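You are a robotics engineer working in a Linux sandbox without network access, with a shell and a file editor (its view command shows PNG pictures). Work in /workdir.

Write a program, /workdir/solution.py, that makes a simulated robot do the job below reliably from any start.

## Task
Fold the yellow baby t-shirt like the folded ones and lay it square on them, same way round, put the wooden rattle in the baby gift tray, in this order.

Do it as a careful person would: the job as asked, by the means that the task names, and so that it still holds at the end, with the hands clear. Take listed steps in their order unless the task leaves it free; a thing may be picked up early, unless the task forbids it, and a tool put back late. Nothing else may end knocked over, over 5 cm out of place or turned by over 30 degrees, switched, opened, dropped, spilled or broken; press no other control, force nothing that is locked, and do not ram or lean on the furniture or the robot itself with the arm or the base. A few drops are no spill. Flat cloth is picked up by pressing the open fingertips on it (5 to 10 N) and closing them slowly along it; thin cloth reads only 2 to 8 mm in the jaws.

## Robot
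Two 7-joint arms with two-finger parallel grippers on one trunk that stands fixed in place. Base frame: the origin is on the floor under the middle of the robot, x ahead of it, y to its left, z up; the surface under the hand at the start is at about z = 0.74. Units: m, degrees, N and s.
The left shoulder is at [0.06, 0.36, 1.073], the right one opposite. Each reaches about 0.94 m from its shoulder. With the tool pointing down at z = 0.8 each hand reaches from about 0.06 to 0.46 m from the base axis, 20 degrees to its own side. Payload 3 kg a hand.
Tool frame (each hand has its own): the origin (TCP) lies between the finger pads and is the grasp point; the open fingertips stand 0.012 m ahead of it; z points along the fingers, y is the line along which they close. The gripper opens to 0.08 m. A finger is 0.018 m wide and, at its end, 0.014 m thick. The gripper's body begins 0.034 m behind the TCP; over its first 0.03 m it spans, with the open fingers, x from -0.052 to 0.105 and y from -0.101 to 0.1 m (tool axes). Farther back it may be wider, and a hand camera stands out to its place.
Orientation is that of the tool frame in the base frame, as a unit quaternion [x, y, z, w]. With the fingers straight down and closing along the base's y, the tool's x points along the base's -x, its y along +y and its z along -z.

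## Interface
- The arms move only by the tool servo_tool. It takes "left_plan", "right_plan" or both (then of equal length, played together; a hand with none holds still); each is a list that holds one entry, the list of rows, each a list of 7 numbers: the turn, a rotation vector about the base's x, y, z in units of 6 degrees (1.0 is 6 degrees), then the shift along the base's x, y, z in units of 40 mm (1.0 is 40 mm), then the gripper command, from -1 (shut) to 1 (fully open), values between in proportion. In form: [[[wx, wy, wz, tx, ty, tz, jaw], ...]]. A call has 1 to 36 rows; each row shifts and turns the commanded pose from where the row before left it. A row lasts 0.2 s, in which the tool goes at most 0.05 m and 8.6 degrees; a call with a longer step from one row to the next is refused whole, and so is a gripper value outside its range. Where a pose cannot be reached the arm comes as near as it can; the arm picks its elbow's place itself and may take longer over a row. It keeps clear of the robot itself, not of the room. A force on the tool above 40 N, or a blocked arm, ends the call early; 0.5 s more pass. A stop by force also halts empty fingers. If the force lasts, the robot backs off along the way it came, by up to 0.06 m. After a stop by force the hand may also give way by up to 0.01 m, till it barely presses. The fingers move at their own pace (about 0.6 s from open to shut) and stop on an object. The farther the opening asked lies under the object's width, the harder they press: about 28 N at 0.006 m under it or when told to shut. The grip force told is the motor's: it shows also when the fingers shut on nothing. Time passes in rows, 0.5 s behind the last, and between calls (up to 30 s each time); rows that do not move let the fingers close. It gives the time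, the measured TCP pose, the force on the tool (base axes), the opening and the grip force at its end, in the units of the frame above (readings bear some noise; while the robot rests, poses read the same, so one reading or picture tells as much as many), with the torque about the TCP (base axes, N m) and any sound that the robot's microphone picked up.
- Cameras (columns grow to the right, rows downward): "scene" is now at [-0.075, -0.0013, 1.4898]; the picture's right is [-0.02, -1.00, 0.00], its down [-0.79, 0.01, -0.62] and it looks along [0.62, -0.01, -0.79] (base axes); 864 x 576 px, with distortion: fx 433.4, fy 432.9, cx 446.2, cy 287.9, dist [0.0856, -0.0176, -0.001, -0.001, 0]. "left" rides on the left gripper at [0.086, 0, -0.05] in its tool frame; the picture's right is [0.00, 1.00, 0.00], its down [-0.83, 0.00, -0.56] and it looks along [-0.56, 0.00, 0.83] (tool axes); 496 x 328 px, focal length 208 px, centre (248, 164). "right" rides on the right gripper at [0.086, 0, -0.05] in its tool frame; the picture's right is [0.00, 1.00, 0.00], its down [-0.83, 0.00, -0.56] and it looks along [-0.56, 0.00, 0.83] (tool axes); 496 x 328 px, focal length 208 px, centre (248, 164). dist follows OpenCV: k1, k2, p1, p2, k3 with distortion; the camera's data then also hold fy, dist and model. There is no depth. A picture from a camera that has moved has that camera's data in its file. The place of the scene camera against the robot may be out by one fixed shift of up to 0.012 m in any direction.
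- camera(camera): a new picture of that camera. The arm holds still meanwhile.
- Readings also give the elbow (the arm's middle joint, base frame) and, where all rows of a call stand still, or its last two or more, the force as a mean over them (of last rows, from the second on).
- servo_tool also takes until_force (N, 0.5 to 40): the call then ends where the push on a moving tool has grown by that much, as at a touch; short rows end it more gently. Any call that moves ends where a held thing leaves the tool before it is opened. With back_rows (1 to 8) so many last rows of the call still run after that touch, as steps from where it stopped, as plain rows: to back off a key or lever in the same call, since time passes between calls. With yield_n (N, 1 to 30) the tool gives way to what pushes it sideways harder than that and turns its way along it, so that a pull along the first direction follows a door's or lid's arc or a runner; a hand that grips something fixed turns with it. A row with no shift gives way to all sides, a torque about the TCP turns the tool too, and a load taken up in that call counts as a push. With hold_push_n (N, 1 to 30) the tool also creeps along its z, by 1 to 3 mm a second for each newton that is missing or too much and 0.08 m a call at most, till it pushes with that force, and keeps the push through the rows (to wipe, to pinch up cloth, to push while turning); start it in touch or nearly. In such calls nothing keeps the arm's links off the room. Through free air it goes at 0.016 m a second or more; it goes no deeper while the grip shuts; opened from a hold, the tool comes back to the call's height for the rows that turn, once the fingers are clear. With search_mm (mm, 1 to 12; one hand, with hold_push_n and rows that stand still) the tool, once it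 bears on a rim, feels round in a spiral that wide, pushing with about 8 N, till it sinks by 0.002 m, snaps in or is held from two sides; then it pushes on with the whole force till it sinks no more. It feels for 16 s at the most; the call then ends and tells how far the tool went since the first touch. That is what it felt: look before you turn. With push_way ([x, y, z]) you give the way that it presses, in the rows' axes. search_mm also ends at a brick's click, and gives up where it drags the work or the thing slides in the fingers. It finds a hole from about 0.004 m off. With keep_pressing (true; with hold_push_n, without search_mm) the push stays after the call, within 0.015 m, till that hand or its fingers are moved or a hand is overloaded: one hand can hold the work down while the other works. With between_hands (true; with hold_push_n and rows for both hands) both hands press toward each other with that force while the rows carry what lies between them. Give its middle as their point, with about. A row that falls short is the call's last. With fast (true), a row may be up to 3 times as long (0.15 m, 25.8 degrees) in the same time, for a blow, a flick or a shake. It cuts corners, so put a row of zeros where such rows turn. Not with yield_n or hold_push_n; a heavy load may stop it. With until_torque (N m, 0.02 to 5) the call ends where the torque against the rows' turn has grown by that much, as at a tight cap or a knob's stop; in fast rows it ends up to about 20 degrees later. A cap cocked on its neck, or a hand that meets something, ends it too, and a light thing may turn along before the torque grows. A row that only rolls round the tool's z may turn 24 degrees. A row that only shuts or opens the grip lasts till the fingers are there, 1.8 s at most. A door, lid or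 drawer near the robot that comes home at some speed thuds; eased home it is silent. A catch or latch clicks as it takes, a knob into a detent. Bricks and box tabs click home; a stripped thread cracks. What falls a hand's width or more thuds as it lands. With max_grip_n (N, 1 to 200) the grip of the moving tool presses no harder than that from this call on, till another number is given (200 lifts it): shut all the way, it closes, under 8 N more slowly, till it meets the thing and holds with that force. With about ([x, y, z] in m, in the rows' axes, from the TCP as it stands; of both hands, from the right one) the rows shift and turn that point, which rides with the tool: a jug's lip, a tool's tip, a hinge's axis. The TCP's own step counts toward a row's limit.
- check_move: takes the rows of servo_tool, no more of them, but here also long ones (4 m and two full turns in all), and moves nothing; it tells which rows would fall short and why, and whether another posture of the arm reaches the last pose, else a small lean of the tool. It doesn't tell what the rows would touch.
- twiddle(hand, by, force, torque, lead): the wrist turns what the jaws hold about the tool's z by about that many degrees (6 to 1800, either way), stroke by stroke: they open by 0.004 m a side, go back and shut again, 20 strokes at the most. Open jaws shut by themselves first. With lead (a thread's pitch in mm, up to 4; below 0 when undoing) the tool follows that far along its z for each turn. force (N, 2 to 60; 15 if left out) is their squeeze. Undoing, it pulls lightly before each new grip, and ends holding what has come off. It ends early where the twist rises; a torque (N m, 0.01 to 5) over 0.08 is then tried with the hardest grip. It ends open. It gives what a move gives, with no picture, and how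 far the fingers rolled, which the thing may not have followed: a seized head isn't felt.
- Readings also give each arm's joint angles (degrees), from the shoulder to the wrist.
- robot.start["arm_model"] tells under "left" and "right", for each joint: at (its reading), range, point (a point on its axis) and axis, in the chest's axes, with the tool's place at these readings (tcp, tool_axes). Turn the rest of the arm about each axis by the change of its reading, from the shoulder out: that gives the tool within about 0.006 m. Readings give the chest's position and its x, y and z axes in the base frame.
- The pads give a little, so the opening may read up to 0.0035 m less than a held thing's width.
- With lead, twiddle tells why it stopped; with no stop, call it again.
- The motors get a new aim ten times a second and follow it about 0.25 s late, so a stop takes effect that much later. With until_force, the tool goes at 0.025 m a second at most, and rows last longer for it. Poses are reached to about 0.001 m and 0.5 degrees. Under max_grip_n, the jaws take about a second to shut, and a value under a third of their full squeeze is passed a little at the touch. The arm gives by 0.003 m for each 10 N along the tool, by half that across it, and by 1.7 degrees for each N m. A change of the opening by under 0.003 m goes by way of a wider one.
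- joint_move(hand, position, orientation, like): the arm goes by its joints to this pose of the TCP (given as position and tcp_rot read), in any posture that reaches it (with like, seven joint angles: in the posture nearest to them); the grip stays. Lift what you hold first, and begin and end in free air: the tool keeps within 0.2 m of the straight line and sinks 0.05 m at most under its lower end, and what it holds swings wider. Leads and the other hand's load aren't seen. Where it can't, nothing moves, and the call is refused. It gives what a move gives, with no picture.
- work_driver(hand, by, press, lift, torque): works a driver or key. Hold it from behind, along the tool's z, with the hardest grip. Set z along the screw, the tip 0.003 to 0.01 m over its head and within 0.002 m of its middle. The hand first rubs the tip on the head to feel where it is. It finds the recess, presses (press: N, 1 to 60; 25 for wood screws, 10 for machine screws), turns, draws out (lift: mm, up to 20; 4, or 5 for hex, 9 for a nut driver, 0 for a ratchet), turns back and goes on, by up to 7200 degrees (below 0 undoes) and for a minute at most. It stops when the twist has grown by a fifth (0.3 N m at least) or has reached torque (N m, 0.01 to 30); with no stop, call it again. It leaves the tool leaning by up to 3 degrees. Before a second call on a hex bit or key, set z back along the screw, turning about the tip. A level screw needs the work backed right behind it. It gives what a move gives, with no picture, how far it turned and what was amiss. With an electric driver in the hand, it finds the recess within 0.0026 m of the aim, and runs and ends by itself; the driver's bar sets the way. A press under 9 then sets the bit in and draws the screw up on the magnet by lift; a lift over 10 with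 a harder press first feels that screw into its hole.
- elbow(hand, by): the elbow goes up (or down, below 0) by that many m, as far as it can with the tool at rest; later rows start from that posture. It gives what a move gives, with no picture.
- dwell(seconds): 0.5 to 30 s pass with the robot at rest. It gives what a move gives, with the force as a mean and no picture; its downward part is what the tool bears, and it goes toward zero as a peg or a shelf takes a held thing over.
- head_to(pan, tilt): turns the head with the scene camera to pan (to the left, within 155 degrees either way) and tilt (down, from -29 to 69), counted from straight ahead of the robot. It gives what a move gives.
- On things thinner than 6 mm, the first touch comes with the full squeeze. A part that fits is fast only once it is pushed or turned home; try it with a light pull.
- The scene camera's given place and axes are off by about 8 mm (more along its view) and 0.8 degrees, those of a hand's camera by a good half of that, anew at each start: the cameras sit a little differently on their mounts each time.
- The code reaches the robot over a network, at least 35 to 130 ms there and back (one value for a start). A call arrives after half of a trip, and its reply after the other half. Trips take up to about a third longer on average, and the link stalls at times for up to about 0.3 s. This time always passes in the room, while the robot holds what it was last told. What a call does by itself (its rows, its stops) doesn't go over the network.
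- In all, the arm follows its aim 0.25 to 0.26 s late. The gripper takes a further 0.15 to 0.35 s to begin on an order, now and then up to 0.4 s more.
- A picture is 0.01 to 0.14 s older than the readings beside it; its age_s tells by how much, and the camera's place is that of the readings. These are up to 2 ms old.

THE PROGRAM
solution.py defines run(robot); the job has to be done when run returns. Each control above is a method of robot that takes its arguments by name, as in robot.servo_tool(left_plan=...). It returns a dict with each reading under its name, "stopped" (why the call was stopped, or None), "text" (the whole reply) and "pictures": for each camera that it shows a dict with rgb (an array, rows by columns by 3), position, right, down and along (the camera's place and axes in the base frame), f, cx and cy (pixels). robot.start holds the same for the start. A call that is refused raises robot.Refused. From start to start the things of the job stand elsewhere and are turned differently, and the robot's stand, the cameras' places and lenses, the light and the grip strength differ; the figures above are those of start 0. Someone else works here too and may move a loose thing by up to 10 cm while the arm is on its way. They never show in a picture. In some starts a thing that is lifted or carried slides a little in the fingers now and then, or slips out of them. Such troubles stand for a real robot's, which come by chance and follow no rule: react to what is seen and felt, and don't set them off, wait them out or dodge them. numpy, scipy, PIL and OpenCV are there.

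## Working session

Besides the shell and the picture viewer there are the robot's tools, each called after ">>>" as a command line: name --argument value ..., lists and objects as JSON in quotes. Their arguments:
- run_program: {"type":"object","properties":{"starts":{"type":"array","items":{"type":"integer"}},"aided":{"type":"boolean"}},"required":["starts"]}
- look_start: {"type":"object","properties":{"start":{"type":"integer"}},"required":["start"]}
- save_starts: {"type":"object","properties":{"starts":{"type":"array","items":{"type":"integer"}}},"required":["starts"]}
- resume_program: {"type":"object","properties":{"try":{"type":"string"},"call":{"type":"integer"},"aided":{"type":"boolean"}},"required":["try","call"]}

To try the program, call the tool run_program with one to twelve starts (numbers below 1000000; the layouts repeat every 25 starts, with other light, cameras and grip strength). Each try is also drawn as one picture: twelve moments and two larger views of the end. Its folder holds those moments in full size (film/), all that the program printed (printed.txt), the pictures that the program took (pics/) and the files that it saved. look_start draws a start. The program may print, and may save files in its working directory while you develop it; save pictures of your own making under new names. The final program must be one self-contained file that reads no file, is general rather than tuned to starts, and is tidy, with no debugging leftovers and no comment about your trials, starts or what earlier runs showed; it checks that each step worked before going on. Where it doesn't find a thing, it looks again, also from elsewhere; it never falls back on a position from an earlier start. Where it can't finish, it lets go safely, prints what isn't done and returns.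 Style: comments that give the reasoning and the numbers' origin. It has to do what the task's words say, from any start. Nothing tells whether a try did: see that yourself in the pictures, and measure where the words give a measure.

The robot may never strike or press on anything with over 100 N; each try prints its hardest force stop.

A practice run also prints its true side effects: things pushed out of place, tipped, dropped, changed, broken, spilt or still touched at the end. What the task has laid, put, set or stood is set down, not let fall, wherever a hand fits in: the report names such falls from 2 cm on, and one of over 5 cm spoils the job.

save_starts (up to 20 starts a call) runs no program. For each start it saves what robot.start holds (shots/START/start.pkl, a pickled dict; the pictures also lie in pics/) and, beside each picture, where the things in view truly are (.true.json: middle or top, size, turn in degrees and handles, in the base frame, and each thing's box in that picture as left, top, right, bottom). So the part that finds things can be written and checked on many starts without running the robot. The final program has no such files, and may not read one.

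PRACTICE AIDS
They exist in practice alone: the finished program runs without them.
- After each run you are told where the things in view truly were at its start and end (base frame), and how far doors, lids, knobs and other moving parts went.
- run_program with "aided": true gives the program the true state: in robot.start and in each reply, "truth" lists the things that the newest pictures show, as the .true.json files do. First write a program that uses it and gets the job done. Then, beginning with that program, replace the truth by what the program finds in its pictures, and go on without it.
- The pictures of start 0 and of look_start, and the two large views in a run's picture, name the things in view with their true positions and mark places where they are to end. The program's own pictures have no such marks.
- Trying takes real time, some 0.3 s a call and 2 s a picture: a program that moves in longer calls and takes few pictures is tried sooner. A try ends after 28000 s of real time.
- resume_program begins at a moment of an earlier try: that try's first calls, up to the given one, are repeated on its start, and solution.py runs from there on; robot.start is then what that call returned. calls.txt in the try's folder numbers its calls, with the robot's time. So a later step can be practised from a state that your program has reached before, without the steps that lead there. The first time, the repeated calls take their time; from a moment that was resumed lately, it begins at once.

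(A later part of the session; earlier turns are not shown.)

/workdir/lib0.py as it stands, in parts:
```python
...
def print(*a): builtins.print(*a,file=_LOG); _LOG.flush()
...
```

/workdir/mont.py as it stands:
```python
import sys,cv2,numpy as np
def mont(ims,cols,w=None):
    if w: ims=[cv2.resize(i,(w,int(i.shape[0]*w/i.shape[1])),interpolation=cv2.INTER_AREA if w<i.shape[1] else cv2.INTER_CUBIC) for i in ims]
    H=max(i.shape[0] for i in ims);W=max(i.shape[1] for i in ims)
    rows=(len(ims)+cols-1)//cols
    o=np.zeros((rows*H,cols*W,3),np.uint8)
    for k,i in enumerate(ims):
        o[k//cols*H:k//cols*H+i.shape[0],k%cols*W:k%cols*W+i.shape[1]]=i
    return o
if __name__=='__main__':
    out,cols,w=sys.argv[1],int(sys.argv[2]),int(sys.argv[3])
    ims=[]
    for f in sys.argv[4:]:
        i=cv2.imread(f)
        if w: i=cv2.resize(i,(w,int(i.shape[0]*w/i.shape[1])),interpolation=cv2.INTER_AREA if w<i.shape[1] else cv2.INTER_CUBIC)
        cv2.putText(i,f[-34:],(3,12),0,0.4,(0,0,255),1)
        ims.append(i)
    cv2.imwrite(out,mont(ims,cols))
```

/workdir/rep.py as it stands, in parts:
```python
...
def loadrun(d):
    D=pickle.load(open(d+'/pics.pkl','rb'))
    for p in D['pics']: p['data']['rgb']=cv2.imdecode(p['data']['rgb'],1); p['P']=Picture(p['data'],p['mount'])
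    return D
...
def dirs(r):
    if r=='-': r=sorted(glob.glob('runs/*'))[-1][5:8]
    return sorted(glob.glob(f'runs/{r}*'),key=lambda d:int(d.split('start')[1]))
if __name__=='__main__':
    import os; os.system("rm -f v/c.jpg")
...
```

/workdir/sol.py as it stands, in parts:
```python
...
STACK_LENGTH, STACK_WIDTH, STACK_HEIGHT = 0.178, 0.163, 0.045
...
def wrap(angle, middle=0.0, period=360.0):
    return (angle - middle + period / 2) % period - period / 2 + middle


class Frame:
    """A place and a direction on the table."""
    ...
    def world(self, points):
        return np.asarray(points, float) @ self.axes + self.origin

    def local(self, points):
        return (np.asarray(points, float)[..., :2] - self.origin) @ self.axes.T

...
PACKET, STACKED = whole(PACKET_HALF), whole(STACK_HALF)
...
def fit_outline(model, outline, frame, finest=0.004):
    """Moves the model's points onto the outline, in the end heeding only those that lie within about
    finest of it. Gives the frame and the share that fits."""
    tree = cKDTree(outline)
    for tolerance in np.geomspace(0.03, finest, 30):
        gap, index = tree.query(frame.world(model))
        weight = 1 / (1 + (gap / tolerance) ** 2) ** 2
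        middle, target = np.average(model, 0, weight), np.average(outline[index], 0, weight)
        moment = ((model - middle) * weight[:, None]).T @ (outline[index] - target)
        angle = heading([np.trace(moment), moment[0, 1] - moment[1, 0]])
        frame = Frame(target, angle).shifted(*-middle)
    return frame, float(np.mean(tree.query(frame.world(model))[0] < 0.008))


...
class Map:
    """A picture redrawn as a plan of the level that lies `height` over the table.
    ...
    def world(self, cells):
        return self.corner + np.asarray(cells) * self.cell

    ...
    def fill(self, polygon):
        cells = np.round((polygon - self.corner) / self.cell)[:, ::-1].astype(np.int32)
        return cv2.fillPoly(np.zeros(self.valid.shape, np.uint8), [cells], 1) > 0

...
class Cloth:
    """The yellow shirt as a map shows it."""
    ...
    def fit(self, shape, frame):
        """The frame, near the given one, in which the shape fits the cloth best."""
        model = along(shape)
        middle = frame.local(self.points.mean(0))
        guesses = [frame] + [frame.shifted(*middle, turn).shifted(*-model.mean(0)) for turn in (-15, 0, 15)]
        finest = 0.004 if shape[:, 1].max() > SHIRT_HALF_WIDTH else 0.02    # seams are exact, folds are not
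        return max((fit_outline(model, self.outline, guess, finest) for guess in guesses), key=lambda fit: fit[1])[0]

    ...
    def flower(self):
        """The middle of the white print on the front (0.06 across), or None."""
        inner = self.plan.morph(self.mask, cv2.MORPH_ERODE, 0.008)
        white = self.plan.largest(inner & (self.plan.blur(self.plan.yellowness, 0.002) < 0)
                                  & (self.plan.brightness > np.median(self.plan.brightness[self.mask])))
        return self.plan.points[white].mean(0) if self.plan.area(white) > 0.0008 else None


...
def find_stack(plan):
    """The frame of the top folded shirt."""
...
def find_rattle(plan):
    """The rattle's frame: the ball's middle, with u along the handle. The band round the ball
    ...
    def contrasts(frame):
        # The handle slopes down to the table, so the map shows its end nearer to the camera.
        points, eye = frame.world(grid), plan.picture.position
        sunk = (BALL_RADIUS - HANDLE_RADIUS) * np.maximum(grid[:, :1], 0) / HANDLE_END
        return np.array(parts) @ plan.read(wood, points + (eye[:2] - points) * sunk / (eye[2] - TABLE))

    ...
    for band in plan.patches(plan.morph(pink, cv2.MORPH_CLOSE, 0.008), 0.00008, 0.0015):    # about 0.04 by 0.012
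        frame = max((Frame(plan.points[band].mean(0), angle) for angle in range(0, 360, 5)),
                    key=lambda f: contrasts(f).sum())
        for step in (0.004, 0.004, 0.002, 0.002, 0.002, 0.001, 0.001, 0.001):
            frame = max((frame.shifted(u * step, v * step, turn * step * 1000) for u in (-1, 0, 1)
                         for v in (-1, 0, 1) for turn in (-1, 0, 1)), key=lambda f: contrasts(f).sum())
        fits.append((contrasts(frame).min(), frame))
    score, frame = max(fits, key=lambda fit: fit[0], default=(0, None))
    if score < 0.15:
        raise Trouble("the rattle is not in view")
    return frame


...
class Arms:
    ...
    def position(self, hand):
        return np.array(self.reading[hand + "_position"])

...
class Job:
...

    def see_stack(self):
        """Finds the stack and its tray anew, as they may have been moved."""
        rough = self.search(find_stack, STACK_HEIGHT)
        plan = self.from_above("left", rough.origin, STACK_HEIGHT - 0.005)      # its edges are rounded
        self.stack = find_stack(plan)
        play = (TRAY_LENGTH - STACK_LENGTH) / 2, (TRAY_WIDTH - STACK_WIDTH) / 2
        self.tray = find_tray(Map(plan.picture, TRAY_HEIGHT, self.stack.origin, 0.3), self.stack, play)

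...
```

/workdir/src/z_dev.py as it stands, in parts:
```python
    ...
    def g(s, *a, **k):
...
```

View /workdir/v/a.jpg

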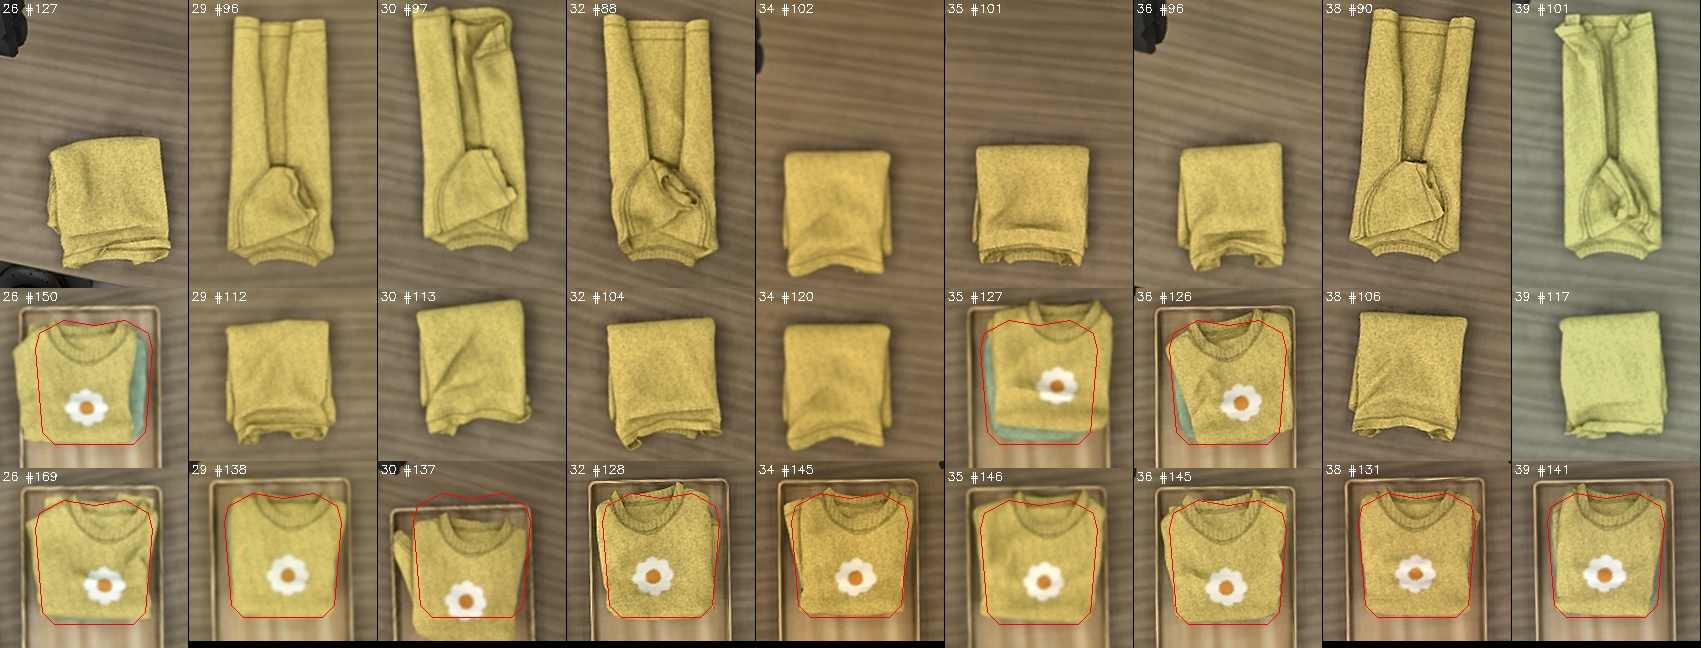

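View /workdir/v/c.jpg

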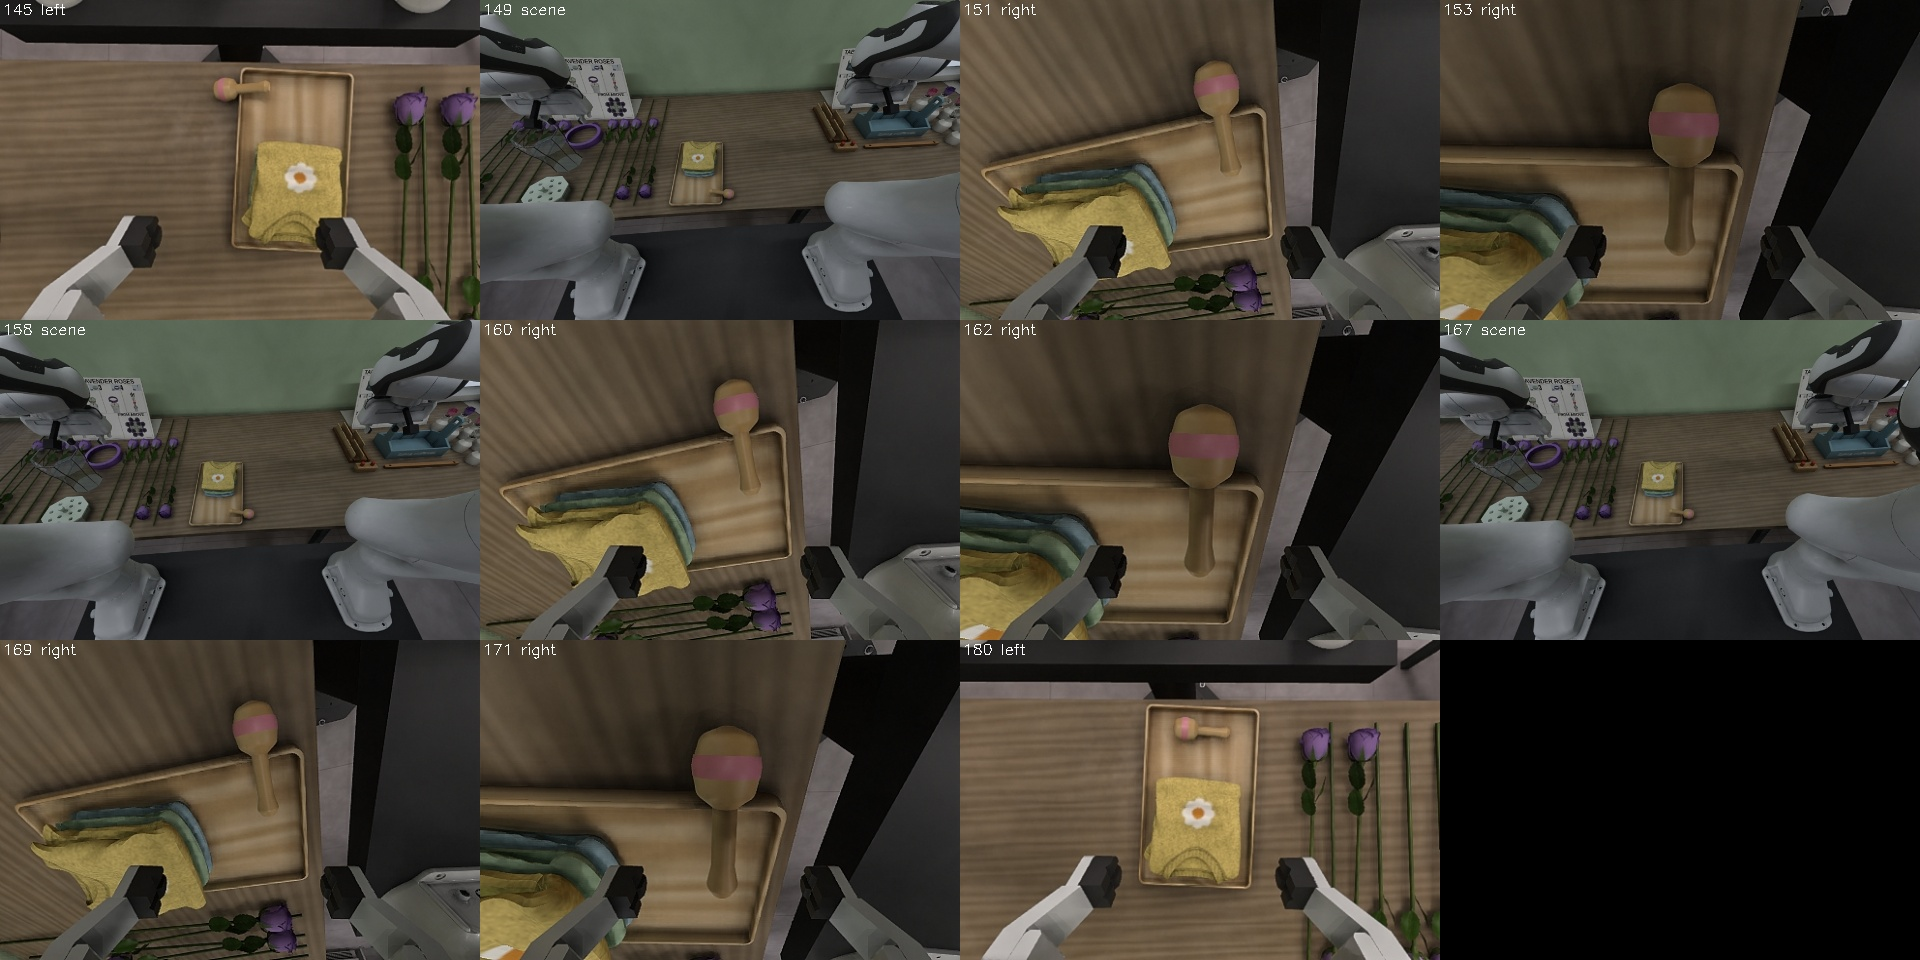

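```bash
cd /workdir && cat > t25.py <<'E'
from rep import *
import sol,inspect
src=inspect.getsource(sol.find_rattle).replace("if score < 0.15:","if False:").replace("    return frame\n","    return frame,score,(contrasts(frame) if frame else 0)\n")
exec(src)
from multiprocessing import Pool
def one(d):
    D=loadrun(d); st=Frame(*D['job']['stack']); t=Frame(*D['job']['tray']); o=[]
    for p in D['pics']:
        if p['cam']=='left' and p['tag'].endswith('see_stack') and 'carry' in p['tag'] and d.endswith('049_start30'): st=find_stack(Map(p['P'],0.04,st.origin,0.3))
        if p['cam']=='left' and p['tag']=='carry':
            c=Cloth(Map(p['P'],STACK_HEIGHT+0.013,st.origin,0.3)); g=c.fit(STACKED,st)
            out=[(ndimage.distance_transform_edt(~c.plan.fill(f.world(STACKED)))*c.mask).max() for f in (st,g)]
            loc=st.local(c.points); fl=c.flower()
            o.append('%d out %.0f/%.0f d%s a%.0f size %s fl %s'%(p['n'],*out,np.round(st.local(g.origin)*1000).astype(int),wrap(g.angle-st.angle),np.round(np.ptp(loc,axis=0)*1e3).astype(int),None if fl is None else np.round(st.local(fl)*1e3).astype(int)))
        if p['cam']=='left' and p['tag']=='rattle' and p['P'].position[2]>1.08:
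            o.append('R %s'%np.round(find_rattle(Map(p['P'],0.025,t.origin,0.3))[2],2))
    return d[5:]+' '+' | '.join(o)
if __name__=='__main__':
    with Pool(4) as P:
        for l in P.map(one,[d for r in sys.argv[1:] for d in dirs(r)]): print(l)
E
python3 t25.py 043 047 048 049
```

```text
043_start55 119 out 13/17 d[-4 -5] a-1 size [179 178] fl [-41   2] | R [0.45 0.36]
043_start56 120 out 18/15 d[-2  5] a3 size [183 181] fl [-30   2] | R [0.46 0.37]
043_start100 127 out 16/7 d[-4  6] a7 size [182 166] fl [-34   5] | R [0.41 0.33]
043_start1004 125 out 17/11 d[-7  5] a3 size [176 172] fl [-48   0] | R [0.39 0.34]
043_start2005 126 out 28/35 d[ 8 11] a-1 size [191 208] fl [-18  -7]
043_start4013 121 out 18/16 d[-3 -5] a-1 size [177 185] fl [-42   0] | R [0.4  0.31]
043_start9001 134 out 16/16 d[-4  0] a-1 size [176 183] fl [-37   1] | R [0.41 0.31]
043_start9002 119 out 16/17 d[ 0 -1] a-1 size [183 187] fl [-35  -5] | R [0.44 0.36]
043_start9003 120 out 10/11 d[-1  1] a-2 size [187 164] fl [-27   4] | R [0.43 0.34]
043_start9007 124 out 14/11 d[-4 -1] a-2 size [179 172] fl [-36   5] | R [0.44 0.31]
043_start50029 130 out 17/15 d[-4  1] a2 size [181 182] fl [-32   4] | R [0.43 0.36]
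043_start700031 120 out 13/7 d[-3 -5] a-3 size [178 170] fl [-38  -4] | R [0.46 0.4 ]
047_start25 147 out 10/6 d[-3 -3] a-3 size [181 163] fl [-34  -2]
047_start26 
047_start27 347 out 12/13 d[-7 -5] a-4 size [174 170] fl [-49   0] | R [0.46 0.36]
047_start28 227 out 27/34 d[ 6 11] a-14 size [204 192] fl None
047_start29 188 out 11/7 d[-7  4] a2 size [173 167] fl [-46   1] | R [0.34 0.26]
047_start30 124 out 19/12 d[-2 10] a3 size [180 173] fl [-30   2] | R [0.46 0.34]
047_start31 249 out 7/6 d[0 0] a-4 size [180 162] fl [-31  10] | R [0.43 0.34]
047_start32 149 out 8/8 d[ 0 -1] a-0 size [183 164] fl [-31   8] | R [0.42 0.34]
047_start33 140 out 21/13 d[-2 -8] a-6 size [180 178] fl [-33  -7] | R [0.47 0.37]
047_start34 144 out 20/21 d[-6  1] a-1 size [178 182] fl [-37   6] | R [0.39 0.31]
047_start35 130 out 16/17 d[-7  1] a-1 size [175 183] fl [-40  -4]
047_start36 416 out 11/7 d[-7 -1] a0 size [179 169] fl [-40   0] | R [0.4  0.32]
048_start25 121 out 10/11 d[-1  1] a-0 size [178 175] fl [-32   3]
048_start27 123 out 15/7 d[ 1 -8] a-7 size [191 161] fl [-29  -7]
048_start301 120 out 17/16 d[5 2] a4 size [191 187] fl [-20   1] | R [0.39 0.33]
048_start303 125 out 22/25 d[ 1 -6] a-5 size [184 194] fl [-32  -2] | R [0.4  0.32]
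048_start304 136 out 9/5 d[-4  5] a1 size [179 158] fl [-35   4] | R [0.44 0.38]
048_start305 132 out 17/16 d[-5  4] a6 size [181 185] fl [-38  10] | R [0.4  0.33]
048_start306 149 out 7/6 d[-5  5] a0 size [173 162] fl [-37   4] | R [0.37 0.31]
048_start308 131 out 6/6 d[-4  2] a-1 size [174 161] fl [-37   0] | R [0.43 0.33]
048_start309 133 out 15/19 d[-7  4] a6 size [186 185] fl [-33   2] | R [0.43 0.34]
048_start310 132 out 11/8 d[ 2 -1] a-5 size [177 171] fl [-25  -6] | R [0.43 0.36]
048_start312 137 out 15/13 d[ 3 -1] a-2 size [181 164] fl [-27  -4] | R [0.41 0.32]
048_start314 120 out 18/10 d[ 1 -9] a-3 size [181 173] fl [-32  -4] | R [0.42 0.33]
049_start25 131 out 15/16 d[4 0] a2 size [184 185] fl [-27  -1]
049_start26 150 out 32/9 d[-1 26] a-0 size [171 170] fl [-35  11] | 169 out 17/18 d[ 8 -1] a-2 size [172 187] fl [-33 -14] | R [0.4  0.34]
049_start27 122 out 16/9 d[ 5 -3] a-1 size [187 167] fl [-26  -3]
049_start29 138 out 13/8 d[ 2 -4] a-3 size [176 161] fl [-28  -7] | R [0.36 0.26]
049_start30 137 out 19/23 d[ 3 -2] a-4 size [186 187] fl [-27  -3] | R [0.58 0.48] | R [0.6  0.59] | R [0.44 0.34]
049_start32 128 out 18/10 d[3 4] a5 size [191 178] fl [-29  10] | R [0.45 0.36]
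049_start34 145 out 19/22 d[ 4 -3] a-2 size [176 186] fl [-31  -8] | R [0.43 0.33]
049_start35 127 out 41/13 d[ 24 -19] a-0 size [179 174] fl [ -5 -25] | 146 out 21/22 d[ 8 -3] a-5 size [183 188] fl [-27  -7] | R [0.48 0.35]
049_start36 126 out 21/11 d[  7 -12] a11 size [188 178] fl [-28 -18] | 145 out 17/12 d[7 4] a4 size [184 178] fl [-35   2] | R [0.42 0.37]
049_start37 163 out 72/8 d[  0 -77] a-5 size [180 141] fl [-40 -76]
049_start38 131 out 10/9 d[5 0] a-0 size [178 170] fl [-26   2] | R [0.63 0.31] | R [0.41 0.31]
049_start39 141 out 15/5 d[ 6 -1] a-5 size [183 158] fl [-26   2] | R [0.45 0.35]
```

```bash
cd /workdir && ls && cat mk.sh && cat ed.py && wc -l src/*.py && cat src/a_head.py src/d_job.py
```

```text
_res.py
both.sh
cl.py
ed.py
exp.py
fk.py
fk2.py
ids.py
ik.py
last.sh
lg.sh
lib0.py
lint.py
m2.py
m3.py
m4.py
m5.py
m6.py
mk.sh
mock.py
mont.py
old
p.py
pics
raw.py
rep.py
res.py
runs
see.py
shots
sim.py
sim2.py
sim3.py
sim4.py
sm.py
sol.py
sol_pre.py
solution.py
src
start0
t10.py
t11.py
t12.py
t13.py
t14.py
t15.py
t16.py
t17.py
t18.py
t19.py
t20.py
t21.py
t22.py
t23.py
t24.py
t25.py
t6.py
t9.py
top.py
v
viz.py
x.py
x_fault.py
x_stale.py
cd /workdir; cat src/a_head.py src/b_see.py src/c_move.py src/d_job.py > sol.py; cat sol.py "$@" > solution.py; python3 -c "import ast;ast.parse(open('solution.py').read())"
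def rep(f,*pairs):
    f='src/'+{'a':'a_head','b':'b_see','c':'c_move','d':'d_job','z':'z_dev'}[f]+'.py'; s=open(f).read()
    for a,b in zip(pairs[::2],pairs[1::2]):
        if isinstance(a,tuple):
            assert s.count(a[0])==1,(a[0],s.count(a[0])); i=s.index(a[0]); j=s.index(a[1],i+1) if a[1] else len(s); s=s[:i]+b+s[j:]
        else:
            assert s.count(a)==1,(a,s.count(a)); s=s.replace(a,b)
    open(f,'w').write(s)
  163 src/a_head.py
  384 src/b_see.py
  139 src/c_move.py
  524 src/d_job.py
   65 src/z_dev.py
 1275 total
"""Fold the yellow t-shirt, lay it on the folded ones, then put the rattle in the tray.

The shirt is spread by the two corners that stick out farthest, taken by its hem and laid
face down. Its sides are folded in by the sleeves, its hem is brought up to the collar, and
the packet is carried by its fold and laid on the stack, which turns it front up.
Units are m, degrees and N, in the base frame unless said otherwise.
"""
from collections import namedtuple
from contextlib import suppress
from functools import partial

import cv2
import numpy as np
from scipy import ndimage
from scipy.optimize import least_squares
from scipy.spatial import cKDTree
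from scipy.spatial.transform import Rotation

# ---- The robot, from its description.
HANDS = ("left", "right")
SIDE = {"left": 1, "right": -1}
OTHER = {"left": "right", "right": "left"}
SHOULDER = {hand: np.array([0.06, 0.36 * SIDE[hand], 1.073]) for hand in HANDS}
TABLE = 0.74
PARKED = {hand: np.array([0.45, 0.5 * SIDE[hand], TABLE + 0.3]) for hand in HANDS}     # clear of the view
CAMERA_AT = np.array([0.086, 0.0, -0.05])   # hand camera in the tool frame
CAMERA_TILT = 34.0                          # its view against the fingers
OPEN, SHUT = 0.08, 0.0
MAX_ROWS = 36
TRIES = 5       # of each part of the job; a new try of the shirt starts with laying it out again
# From arm_model: the wrist's centre lies 0.207 behind the TCP and 0.088 to the side, and upper
# arm and forearm add up to 0.72, of which 0.69 can be used without stretching the elbow.
WRIST_BACK, WRIST_SIDE, ARM_REACH = 0.207, 0.088, 0.69

# ---- The things, measured from above. A shirt's own frame has u running from the collar to
# the hem and v to the left of that; each outline is given as its left half.
SHIRT_LENGTH, SHIRT_HALF_WIDTH = 0.34, 0.127
SLEEVE_TIP, SLEEVE_HEEL, ARMPIT = (0.083, 0.2), (0.148, 0.165), (0.14, SHIRT_HALF_WIDTH)
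FOLD_AT = 0.073         # the side folds: half the width that the folded ones have at their fold
PACKET_LENGTH = 0.165   # half the shirt, less what the bend takes up
HEM = [(SHIRT_LENGTH, SHIRT_HALF_WIDTH), (SHIRT_LENGTH, -SHIRT_HALF_WIDTH)]
SHOULDER_SEAM = np.array([(0.04, 0.1), (0.055, 0.13), (0.1, 0.13), (0.1, 0.1)])     # where a sleeve is set in
COLLAR = [(0.014, 0.0), (0.011, 0.03), (0.0, 0.045)]
OPEN_HALF = COLLAR + [(0.037, 0.107), SLEEVE_TIP, SLEEVE_HEEL, ARMPIT, (SHIRT_LENGTH, SHIRT_HALF_WIDTH)]
FOLDED_HALF = COLLAR + [(0.015, FOLD_AT), (SHIRT_LENGTH, FOLD_AT)]
PACKET_HALF = [(0.0, FOLD_AT), (PACKET_LENGTH, FOLD_AT)]
# The stack's frame lies in its middle, with u towards the collar.
STACK_HALF = [(0.078, 0.0), (0.086, 0.043), (0.068, 0.076), (0.045, 0.081), (-0.07, 0.071), (-0.086, 0.055)]
STACK_LENGTH, STACK_WIDTH, STACK_HEIGHT = 0.178, 0.163, 0.045
TRAY_LENGTH, TRAY_WIDTH, TRAY_HEIGHT, TRAY_FLOOR = 0.34, 0.215, 0.022, 0.005
BALL_RADIUS, HANDLE_RADIUS, HANDLE_END = 0.02, 0.0085, 0.085    # the last from the ball's middle
GRIP_AT = 0.036     # from the ball's middle; a finger there just misses the ball


class Trouble(Exception):
    """A step has not worked; the caller may look again and repeat it."""


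# ------------------------------------------------------------------------------ geometry

def unit(vector):
    return vector / (np.linalg.norm(vector, axis=-1, keepdims=True) + 1e-12)


def heading(vector):
    return float(np.degrees(np.arctan2(vector[1], vector[0])))


def wrap(angle, middle=0.0, period=360.0):
    return (angle - middle + period / 2) % period - period / 2 + middle


class Frame:
    """A place and a direction on the table."""

    def __init__(self, origin, angle):
        self.origin, self.angle = np.array(origin[:2], float), float(angle)
        c, s = np.cos(np.radians(angle)), np.sin(np.radians(angle))
        self.axes = np.array([[c, s], [-s, c]])

    def world(self, points):
        return np.asarray(points, float) @ self.axes + self.origin

    def local(self, points):
        return (np.asarray(points, float)[..., :2] - self.origin) @ self.axes.T

    def at(self, u, v, height):
        return np.append(self.world([u, v]), TABLE + height)

    def shifted(self, u, v=0.0, turn=0.0):
        return Frame(self.world([u, v]), self.angle + turn)


def whole(left, right=None):
    """Joins two half outlines to a polygon."""
    return np.array(left + [(u, -v) for u, v in reversed(right or left)])


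# The shirt's outline after each step of the job.
OPEN_SHAPE, ONE_SIDE_IN, STRIP = whole(OPEN_HALF), whole(OPEN_HALF, FOLDED_HALF), whole(FOLDED_HALF)
PACKET, STACKED = whole(PACKET_HALF), whole(STACK_HALF)


def box(u0, u1, v0, v1):
    return np.array([(u0, v0), (u0, v1), (u1, v1), (u1, v0)])


def along(corners, closed=True, spacing=0.002):
    """Evenly spaced points on a polygon or an open line."""
    corners = np.asarray(corners, float)
    if closed:
        corners = np.vstack([corners, corners[:1]])
    run = np.append(0, np.cumsum(np.linalg.norm(np.diff(corners, axis=0), axis=1)))
    at = np.arange(0, run[-1], spacing)
    return np.column_stack([np.interp(at, run, corners[:, k]) for k in (0, 1)])


def fit_outline(model, outline, frame, finest=0.004):
    """Moves the model's points onto the outline, in the end heeding only those that lie within about
    finest of it. Gives the frame and the share that fits."""
    tree = cKDTree(outline)
    for tolerance in np.geomspace(0.03, finest, 30):
        gap, index = tree.query(frame.world(model))
        weight = 1 / (1 + (gap / tolerance) ** 2) ** 2
        middle, target = np.average(model, 0, weight), np.average(outline[index], 0, weight)
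        moment = ((model - middle) * weight[:, None]).T @ (outline[index] - target)
        angle = heading([np.trace(moment), moment[0, 1] - moment[1, 0]])
        frame = Frame(target, angle).shifted(*-middle)
    return frame, float(np.mean(tree.query(frame.world(model))[0] < 0.008))


def pointing(yaw=0.0, pitch=0.0, roll=0.0):
    """Fingers down. At yaw 0 they close along y with the camera on the robot's side; pitch
    swings their tips away from the camera's side, roll to the left of that."""
    return Rotation.from_euler("ZYX", [yaw, -pitch, roll], degrees=True) * Rotation.from_quat([0, 1, 0, 0])


def nearest_hand(place):
    return min(HANDS, key=lambda hand: np.linalg.norm(place - SHOULDER[hand][:2]))


def overreach(hand, position, rotation):
    """By how much the wrist would lie beyond the arm's reach."""
    axis = rotation.apply([0, 0, 1])
    flange = position - WRIST_BACK * axis - SHOULDER[hand]
    depth = flange @ axis
    return np.hypot(depth, np.linalg.norm(flange - depth * axis) - WRIST_SIDE) - ARM_REACH


def tilted(rotation, way, angle):
    """Swings the fingertips towards a level direction."""
    return Rotation.from_rotvec(angle * unit(np.array([way[1], -way[0], 0.0])), degrees=True) * rotation


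def lean_to_reach(hand, position, rotation):
    """Leans the tool away from its shoulder as far as the reach asks."""
    for lean in range(31):
        leant = tilted(rotation, position - SHOULDER[hand], lean)
        if overreach(hand, position, leant) <= 0:
            break
    return leant


# ------------------------------------------------------------------------------- the job

class Job:
    """The steps of the job. The bench is the free part of the table on which the shirt is folded."""

    def __init__(self, robot):
        self.arms = Arms(robot)
        self.mounts = {camera: np.zeros(6) for camera in HANDS + ("scene",)}
        self.stack = self.tray = self.bench = self.spread_bench = None

    # ---- Looking.

    def picture(self, camera):
        return Picture(self.arms.call("camera", camera=camera)["pictures"][camera], self.mounts[camera])

    def overview(self, height):
        """The whole table from the scene camera, with the hands out of the way."""
        self.arms.park()
        return Map(self.picture("scene"), height, (0.56, 0.0), (0.44, 0.7), 0.002)

    @staticmethod
    def camera_over(place, height, rotation):
        return Goal(np.append(place[:2], TABLE + height) - rotation.apply(CAMERA_AT), rotation, OPEN)

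    def from_above(self, hand, place, height, ahead=0.0):
        """A hand's view from 0.4 m over a place, which takes in the whole shirt. The camera
        looks straight down where the arm's reach allows, else forward from nearer by."""
        self.arms.park(OTHER[hand])
        for slant in range(0, 41, 5):
            spot = np.add(place, (ahead - 0.4 * np.tan(np.radians(slant / 2)), 0))
            goal = self.camera_over(spot, 0.4, pointing(0, slant - CAMERA_TILT))
            if overreach(hand, goal.position, goal.rotation) < 0:
                break
        self.arms.lift([hand], 0.12)
        self.arms.move({hand: goal}, {hand: Goal()})    # the row at rest outlasts the picture's age
        picture = self.picture(hand)
        self.arms.straighten(hand)
        return Map(picture, height, place, 0.3)

    def search(self, find, height):
        """Applies find to the overview and, as long as it fails, to the hands' views all over the table."""
        with suppress(Trouble):
            return find(self.overview(height))
        for place in [(x, y) for y in (0.05, 0.35, -0.25) for x in (0.45, 0.72)]:
            with suppress(Trouble):
                return find(self.from_above(nearest_hand(place), place, height))
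        return find(self.overview(height))

    def see_cloth(self, place=None, height=0.008):
        """The shirt, seen from straight over its middle; place is where it is expected."""
        for _ in range(4):
            if place is None:
                place = self.search(Cloth, height).middle
            hand = "right" if place[1] < 0.1 else "left"    # as far as the right camera gets over it
            plan = self.from_above(hand, place, height, 0.035)      # from there the fingers hide none of it
            expected, place = place, None
            with suppress(Trouble):
                cloth = Cloth(plan)
                place = cloth.middle
                if np.linalg.norm(place - expected) < 0.05:
                    return cloth
        raise Trouble("the yellow shirt cannot be seen whole")

    def see_shirt(self, frame, shape):
        """The shirt and the frame in which it comes nearest to the shape."""
        cloth = self.see_cloth(frame.world((shape.min(0) + shape.max(0)) / 2), 0.015 if shape is PACKET else 0.008)
        return cloth, cloth.fit(shape, frame)

    def see_stack(self):
        """Finds the stack and its tray anew, as they may have been moved."""
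        rough = self.search(find_stack, STACK_HEIGHT)
        plan = self.from_above("left", rough.origin, STACK_HEIGHT - 0.005)      # its edges are rounded
        self.stack = find_stack(plan)
        play = (TRAY_LENGTH - STACK_LENGTH) / 2, (TRAY_WIDTH - STACK_WIDTH) / 2
        self.tray = find_tray(Map(plan.picture, TRAY_HEIGHT, self.stack.origin, 0.3), self.stack, play)

    def follow_tray(self, picture):
        """Keeps track of the tray, and of the covered stack in it, should someone have moved it."""
        with suppress(Trouble):
            tray = find_tray(Map(picture, TRAY_HEIGHT, self.tray.origin, 0.3), self.tray, (0.1, 0.1))
            if np.linalg.norm(tray.origin - self.tray.origin) > 0.008:      # two views agree to about 0.002
                self.stack = tray.shifted(*self.tray.local(self.stack.origin), self.stack.angle - self.tray.angle)
                self.tray = tray

    def see_stacked(self):
        """The shirt where it lies on the stack; folded, it is 0.013 thick at its edges."""
        plan = self.from_above("left", self.stack.origin, STACK_HEIGHT + 0.013)
        self.follow_tray(plan.picture)
        return Cloth(plan)

    def survey(self):
        """Calibrates the cameras and finds the tray."""
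        pictures = {hand: [] for hand in HANDS}
        self.arms.lift(HANDS, 0.25)
        for yaw, slant in ((0, 0), (60, 0), (-60, 0), (0, 30)):
            self.arms.move({hand: self.camera_over((0.45, 0.28 * SIDE[hand]), 0.4, pointing(yaw, slant - CAMERA_TILT))
                            for hand in HANDS}, {"left": Goal()})
            for hand in HANDS:
                pictures[hand].append(self.picture(hand).data)
        self.mounts = {hand: fit_mount(pictures[hand]) for hand in HANDS} | {"scene": np.zeros(6)}
        self.arms.call("head_to", pan=-3, tilt=52)      # towards the middle of the table
        self.see_stack()
        with suppress(Trouble):
            # Turn the scene camera's view so that it shows the stack where the hand's camera does.
            plan = self.overview(STACK_HEIGHT)
            seen, known = (unit(frame.at(0, 0, STACK_HEIGHT) - plan.picture.position)
                           for frame in (find_stack(plan), self.stack))
            self.mounts["scene"][:3] = np.cross(seen, known) @ plan.picture.axes

    def over_tray(self, points, margin):
        return np.all(np.abs(self.tray.local(points)) < (TRAY_LENGTH / 2 + margin, TRAY_WIDTH / 2 + margin), axis=-1)

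    # ---- Holding cloth.

    def pinch(self, cloth, spots, height=0.023, opening=0.04, bite=0.0, doubt=0.0):
        """Pinches the cloth at a (frame, rotation) for each hand; the frame's u points into the cloth.
        Bare table stops the TCP 0.012 over it, so the way down from height is gone by force. The cloth
        may lie higher by as much as doubt. A hand that gets less thickness than bite tries once more."""
        def over(level, step=0.04):
            # Tilted a little, the outer finger stands on the table and the cloth cannot slide under it.
            return {hand: Goal(spot.at(0, 0, level), tilted(rotation, spot.axes[0], 3), opening, step)
                    for hand, (spot, rotation) in spots.items()}

        if len(spots) == 1:
            self.arms.park("left")
< truncated lines 369-525 >
...             # The same two corners again would only give the same result.
                if not last or any(np.linalg.norm(corners[hand].origin - last[hand]) > 0.09 for hand in HANDS):
                    return self.spread(low, corners)
        return self.shake_out(cloth)

    def turn_over(self, cloth, frame):
        """Hangs the shirt up by its hem's corners and draws it onto the bench, collar first. It
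        comes to lie on its other side if the hem lay towards the robot."""
        hem, half = self.pinch_end(cloth, frame, SHIRT_LENGTH)
        self.sweep(hem, half, (-0.026, 0.06))
        half += 0.002       # this keeps the hem taut
        # Drawn up aslant, the sleeves droop towards the robot, so they will not end up under the shirt.
        self.sweep(self.bench, half, (0.0, 0.18), (-0.035, 0.26), (-0.035, 0.38), step=0.03)
        # The collar touches with the hands a shirt's length up; from there they go forward as far as they sink.
        self.sweep(self.bench, half, (-0.025, 0.335), (0.035, 0.27), (0.25, 0.06), (0.312, 0.024), step=0.03)
        self.release(0.02)
        self.sweep(self.bench, half, (0.355, 0.021), step=0.012)       # this unrolls the pinched edge
        self.sweep(self.bench, half, (0.34, 0.16), step=0.04)
        return self.see_shirt(self.bench, OPEN_SHAPE)

    def brush_out(self, sleeve):
        """Pushes a sleeve open that lies folded on top. The fingertips pass just over the body's two
        layers, and rise at the cuff so as not to drag the shirt along."""
        hand = nearest_hand(sleeve.origin)
        self.arms.park(OTHER[hand])
        rotation = pointing(wrap(sleeve.angle, 0, 180))
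        self.arms.move({hand: Goal(sleeve.at(-0.11, 0, 0.12), rotation, 0.012)}, max_grip_n=200)
        self.arms.move({hand: Goal(sleeve.at(-0.11, 0, 0.03))})
        self.arms.move(*({hand: Goal(sleeve.at(u, 0, height), step=0.012)}
                         for u, height in ((-0.105, 0.021), (-0.05, 0.019), (-0.015, 0.027), (0.015, 0.027))),
                       {hand: Goal(sleeve.at(0.015, 0, 0.12))})

    def lay_out(self):
        """Brings the shirt, however it lies, to lie open and face down on the bench."""
        cloth, last, layings = self.see_cloth(), None, 0
        for _ in range(14):     # a loose heap needs two moves, a twisted one many more
            frame, turn = find_hem(cloth), 90
            corners = sorted(frame.world(HEM), key=lambda corner: -corner[1]) if frame else []
            if corners and layings < 3 and all(map(can_pinch, HANDS, corners)):
                # Face up, the hem has to lie towards the robot, face down away from it. While a fold may
                # hide the print, either will do.
                face_up = cloth.flower() is not None
                sure = face_up or cloth.matches(OPEN_SHAPE, frame)
                turn = abs(wrap(self.bench.angle + 180 * face_up - frame.angle, 0, 360 if sure else 180))
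            if turn > 35:       # more than the pair of hands can turn it
                last, layings = self.shake_out(cloth) if turn > 130 else self.open_up(cloth, last), 0
                cloth = self.see_cloth(self.spread_bench.world([0.2, 0]))
                continue
            cloth, frame = self.turn_over(cloth, frame)
            layings += 1
            if cloth.flower() is not None or not cloth.matches(OPEN_SHAPE, frame):
                continue
            for side in SIDE.values():
                sleeve, is_open = find_sleeve(cloth, frame, side)
                # Where the shoulder itself is pleated, the fingers would catch on its six layers.
                if not is_open and cloth.covers(frame.world(SHOULDER_SEAM * (1, side))) > 0.95:
                    self.brush_out(sleeve)
                    cloth, frame = self.see_shirt(frame, OPEN_SHAPE)
            # A cuff that is still turned over after three layings does little harm inside the packet.
            neat = layings == 3 or all(find_sleeve(cloth, frame, side)[1] for side in SIDE.values())
            if neat and cloth.matches(OPEN_SHAPE, frame):
                return cloth, frame
        raise Trouble("the shirt does not come to lie open")

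    # ---- Folding.

    def turn_in(self, cloth, frame, side, spot, held, slant, top, low):
        """Pinches the edge at a spot and carries it, over the height top and down to low, to its mirror
        image in the side's fold line. held is where the cloth leaves the fingers and slant is the edge's
        angle, both in the open shirt."""
        start, end = frame.local(spot.origin), np.array([held[0], side * (2 * FOLD_AT - 0.003) - held[1]])
        first, last = wrap(spot.angle + 90, frame.angle, 180), frame.angle + side * slant
        self.pinch(cloth, {"right": (spot, pointing(first))})

        def way(share, height, step=0.02):
            return {"right": Goal(frame.at(*(start + share * (end - start)), height),
                                  pointing(first + share * (last - first), 0, 8 * side * share), step=step)}

        self.arms.move(way(0.06, 0.04), way(0.28, top - 0.003), way(0.55, top),
                       way(0.9, low + 0.022), way(1, low + 0.014))
        # Sliding off unrolls the pinched edge; fingers that pressed meanwhile would drag the whole shirt.
        touched = self.arms.move(way(1, low, 0.004), until_force=1.2)
        height = self.arms.position("right")[2] - TABLE + (0.006 if touched else 0.002)
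        beyond = end - (0, side * 0.03)
        self.arms.move({"right": Goal(frame.at(*end, height), opening=self.arms.width("right") + 0.01, rows=3)},
                       {"right": Goal(frame.at(*beyond, height + 0.002), step=0.012)},
                       {"right": Goal(frame.at(*beyond, 0.14))})

    def fold_side(self, side, cloth, frame):
        """Turns a side in by its cuff, and then its hem's corner if that has not come along."""
        shape = ONE_SIDE_IN if side < 0 else STRIP
        sleeve = find_sleeve(cloth, frame, side)[0].shifted(-0.06)
        spot = sleeve.shifted(cloth.edge(sleeve) - 0.013, 0, 180)
        # Laid 0.008 nearer to the collar, the sleeve keeps the side seam taut. Lifted higher than
        # 0.8 of the flap's width, it would drag the shirt. The second sleeve comes to lie on the first.
        held = frame.local(spot.world([0.018, 0])) - (0.008, 0)
        self.turn_in(cloth, frame, side, spot, held, -heading(np.subtract(SLEEVE_HEEL, SLEEVE_TIP)),
                     np.clip(0.8 * (side * held[1] - FOLD_AT), 0.05, 0.07), 0.026 if side < 0 else 0.031)
        cloth, frame = self.see_shirt(frame, shape)
        for _ in range(2):
            tips = [tip for _, tip, bend in sharp_corners(cloth)
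                    if bend > 40 and np.all(frame.local(tip.origin) * (1, side) > (0.2, FOLD_AT + 0.025))]
            if not tips or cloth.covers(frame.world(box(0.05, 0.14, side * 0.1, side * 0.14))) > 0.3:
                break       # nothing sticks out, or the sleeve itself still does
            tip = max(tips, key=lambda tip: side * frame.local(tip.origin)[1])
            spot = tip.shifted(0.017)
            held = SHIRT_LENGTH - 0.028, frame.local(spot.origin)[1] + side * 0.004
            self.turn_in(cloth, frame, side, spot, held, 45, 0.055, 0.024)
            cloth, frame = self.see_shirt(frame, shape)
        return cloth, frame

    def fold_up(self, cloth, frame):
        """Brings the hem to the collar: high enough to pass over the sleeves, yet never half the shirt's
        length from the fold, which would drag the lower half. The fingers then slide off the hem's edge."""
        hem, half = self.pinch_end(cloth, frame, SHIRT_LENGTH)
        self.sweep(hem, half, (-0.03, 0.05))
        half += 0.002
        self.sweep(frame, half, (0.25, 0.105), (0.16, 0.11, -4), (0.06, 0.065, -8), (0.032, 0.04, -8))
        self.release(0.02)
        self.sweep(frame, half, (0.005, 0.042, -8), step=0.012)
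        self.sweep(frame, 0.07, (0.007, 0.08, -8), (0.06, 0.16), step=0.04)
        return self.see_shirt(frame, PACKET)

    def carry(self, cloth, frame, level=0.0):
        """Lifts the packet by its fold, which holds all its layers, and draws it over the stack's far
        edge, which keeps them straight. The collar comes to lie at that end, and the front on top.
        level is the height of what the packet lies on now."""
        if not level:
            self.see_stack()
        fold, half = self.pinch_end(cloth, frame, PACKET_LENGTH, level + 0.027, 0.035, 0.004)
        self.sweep(fold, half, (-0.025, level + 0.06))
        self.sweep(fold, half, (-0.11, level + 0.18), (-0.11, 0.27))
        # Hanging a packet's length, it clears the stack from 0.27, and goes down 0.026 beyond its far edge.
        self.sweep(self.stack, half, (0.115, 0.27), (0.115, 0.18))
        self.sweep(self.stack, half, (0.05, 0.165), (0.0, 0.143))
        # The last 0.029 to the near edge is cloth that the fingers have gathered; sliding off lays it out.
        self.sweep(self.stack, half, (-0.035, 0.108), (-0.054, 0.087), (-0.06, 0.074), step=0.015)
        self.release(0.03)
        self.sweep(self.stack, half, (-0.078, 0.086), (-0.078, 0.16), step=0.015)
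        cloth = self.see_stacked()
        return cloth, cloth.fit(STACKED, self.stack)

    def checked(self, step, before, after, cloth, frame):
        """Does a step that takes the shirt from one shape to the next, again if it still has the first."""
        for _ in range(3):
            try:
                result = step(cloth, frame)
                if result[0].matches(after, result[1]):
                    return result
            except Trouble:
                self.arms.let_go()
            cloth, frame = self.see_shirt(frame, before)
            if not cloth.matches(before, frame):
                break
        raise Trouble("the shirt has come out of shape")

    def shirt(self):
        """Folds and stacks the shirt, and checks the result against the folded ones."""
        self.bench, self.spread_bench = choose_bench(self.overview(0), self.search(Cloth, 0), self.tray)
        cloth, frame = self.lay_out()
        shapes = OPEN_SHAPE, ONE_SIDE_IN, STRIP, PACKET, STACKED
        steps = partial(self.fold_side, -1), partial(self.fold_side, 1), self.fold_up, self.carry
        for step, before, after in zip(steps, shapes, shapes[1:]):
            cloth, frame = self.checked(step, before, after, cloth, frame)

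        def lies_square(shift, turn):
            return (np.linalg.norm(frame.origin - self.stack.origin) < shift
                    and abs(wrap(frame.angle - self.stack.angle)) < turn)

        # At 0.015 or 9 degrees a corner overhangs by less than a finger's width.
        for _ in range(2):
            if cloth.matches(STACKED, frame) and not lies_square(0.015, 9):
                cloth, frame = self.carry(cloth, frame.shifted(PACKET_LENGTH / 2, 0, 180), STACK_HEIGHT)
        around = cloth.plan.morph(cloth.mask, cv2.MORPH_DILATE, 0.12) & ~cloth.mask
        uncovered = cloth.plan.morph(cloth.plan.green() & around, cv2.MORPH_OPEN, 0.04)
        flower = cloth.flower()
        if not (cloth.matches(STACKED, frame) and lies_square(0.02, 12)) or uncovered.any():
            raise Trouble("the shirt does not lie square on the folded ones")
        if flower is None or frame.local(flower)[0] > 0:
            raise Trouble("the shirt does not lie the same way round as the folded ones")

    # ---- The rattle.

    def pick_rattle(self, rattle):
        """Takes the rattle by its handle, next to the ball, where its weight is. Gives the hand, its
        yaw and the frame of the grip. It looks twice on the way down, as the rattle may roll or be moved."""
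        hand = nearest_hand(rattle.origin)
        self.arms.park(OTHER[hand])
        yaw = -45 * SIDE[hand]      # the middle of the wrist's range
        for height in (0.16, 0.08):
            yaw = wrap(rattle.angle, yaw, 180)
            self.arms.move({hand: Goal(rattle.at(GRIP_AT, 0, height), pointing(yaw), OPEN)}, {hand: Goal()})
            rattle = find_rattle(Map(self.picture(hand), BALL_RADIUS, rattle.origin, 0.2))
        grip, yaw = rattle.shifted(GRIP_AT), wrap(rattle.angle, yaw, 180)
        if np.linalg.norm(grip.origin - self.arms.position(hand)[:2]) > 0.02:
            raise Trouble("the rattle has been moved")
        self.arms.move({hand: Goal(grip.at(0, 0, 0.045), pointing(yaw), 0.04, 0.02)})
        self.arms.move({hand: Goal(grip.at(0, 0, 0.021), pointing(yaw), step=0.005)}, until_force=4)
        self.arms.move({hand: Goal(opening=SHUT)}, {hand: Goal(rows=2)}, max_grip_n=200)
        if not HANDLE_RADIUS < self.arms.width(hand) < 3 * HANDLE_RADIUS:
            raise Trouble("the fingers have not caught the rattle's handle")
        return hand, yaw, grip

    def rattle(self):
        """Lays the rattle on the tray's floor beside the stack, and checks that it lies within the rim."""
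        hand, yaw, grip = self.pick_rattle(self.search(find_rattle, BALL_RADIUS))
        # It goes across the tray's free end, where the opening fingers just miss the rim.
        turn = wrap(self.tray.angle + 90, -90 * SIDE[hand], 180) - yaw
        free = -np.sign(self.tray.local(self.stack.origin)[0])
        spot = self.tray.world([free * (TRAY_LENGTH / 2 - 0.045), 0])

        def over(place, height, turned, step=0.03):
            return {hand: Goal(np.append(place, TABLE + height), pointing(yaw + turned * turn), step=step)}

        # It is carried low and round the stack, by the bare bench's side if the arm reaches that.
        ends = np.clip(self.stack.local([grip.origin, spot])[:, 0], -0.18, 0.18)
        way = min((self.stack.world([(u, v) for u in ends]) for v in (-0.18, 0.18)),
                  key=lambda way: (not can_pinch(hand, way[0]), np.linalg.norm(way[1] - self.bench.origin)))
        self.arms.move(over(grip.origin, 0.085, 0), over(way[0], 0.085, 0.3),
                       over(way[1], 0.08, 1), over(spot, 0.07, 1))
        self.arms.move(over(spot, TRAY_FLOOR + 0.016, 1, 0.004), until_force=3)
        self.arms.move({hand: Goal(opening=self.arms.width(hand) + 0.014, rows=3)}, over(spot, 0.16, 1, 0.02))
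        plan = self.from_above("left", self.tray.origin, TRAY_FLOOR + BALL_RADIUS)
        self.follow_tray(plan.picture)
        if not self.over_tray(find_rattle(plan).world([(-BALL_RADIUS, 0), (HANDLE_END, 0)]), 0).all():
            raise Trouble("the rattle does not lie in the tray")
        self.arms.park()


def run(robot):
    job = Job(robot)
    both = "the shirt is not folded and stacked, and the rattle is not in the tray"
    for step, undone in ((job.survey, both), (job.shirt, both), (job.rattle, "the rattle is not in the tray")):
        for _ in range(TRIES):
            try:
                step()
                break
            except Trouble as trouble:
                reason = trouble
                job.arms.let_go()
        else:
            print(f"Not done: {undone} ({reason}).")
            return
```

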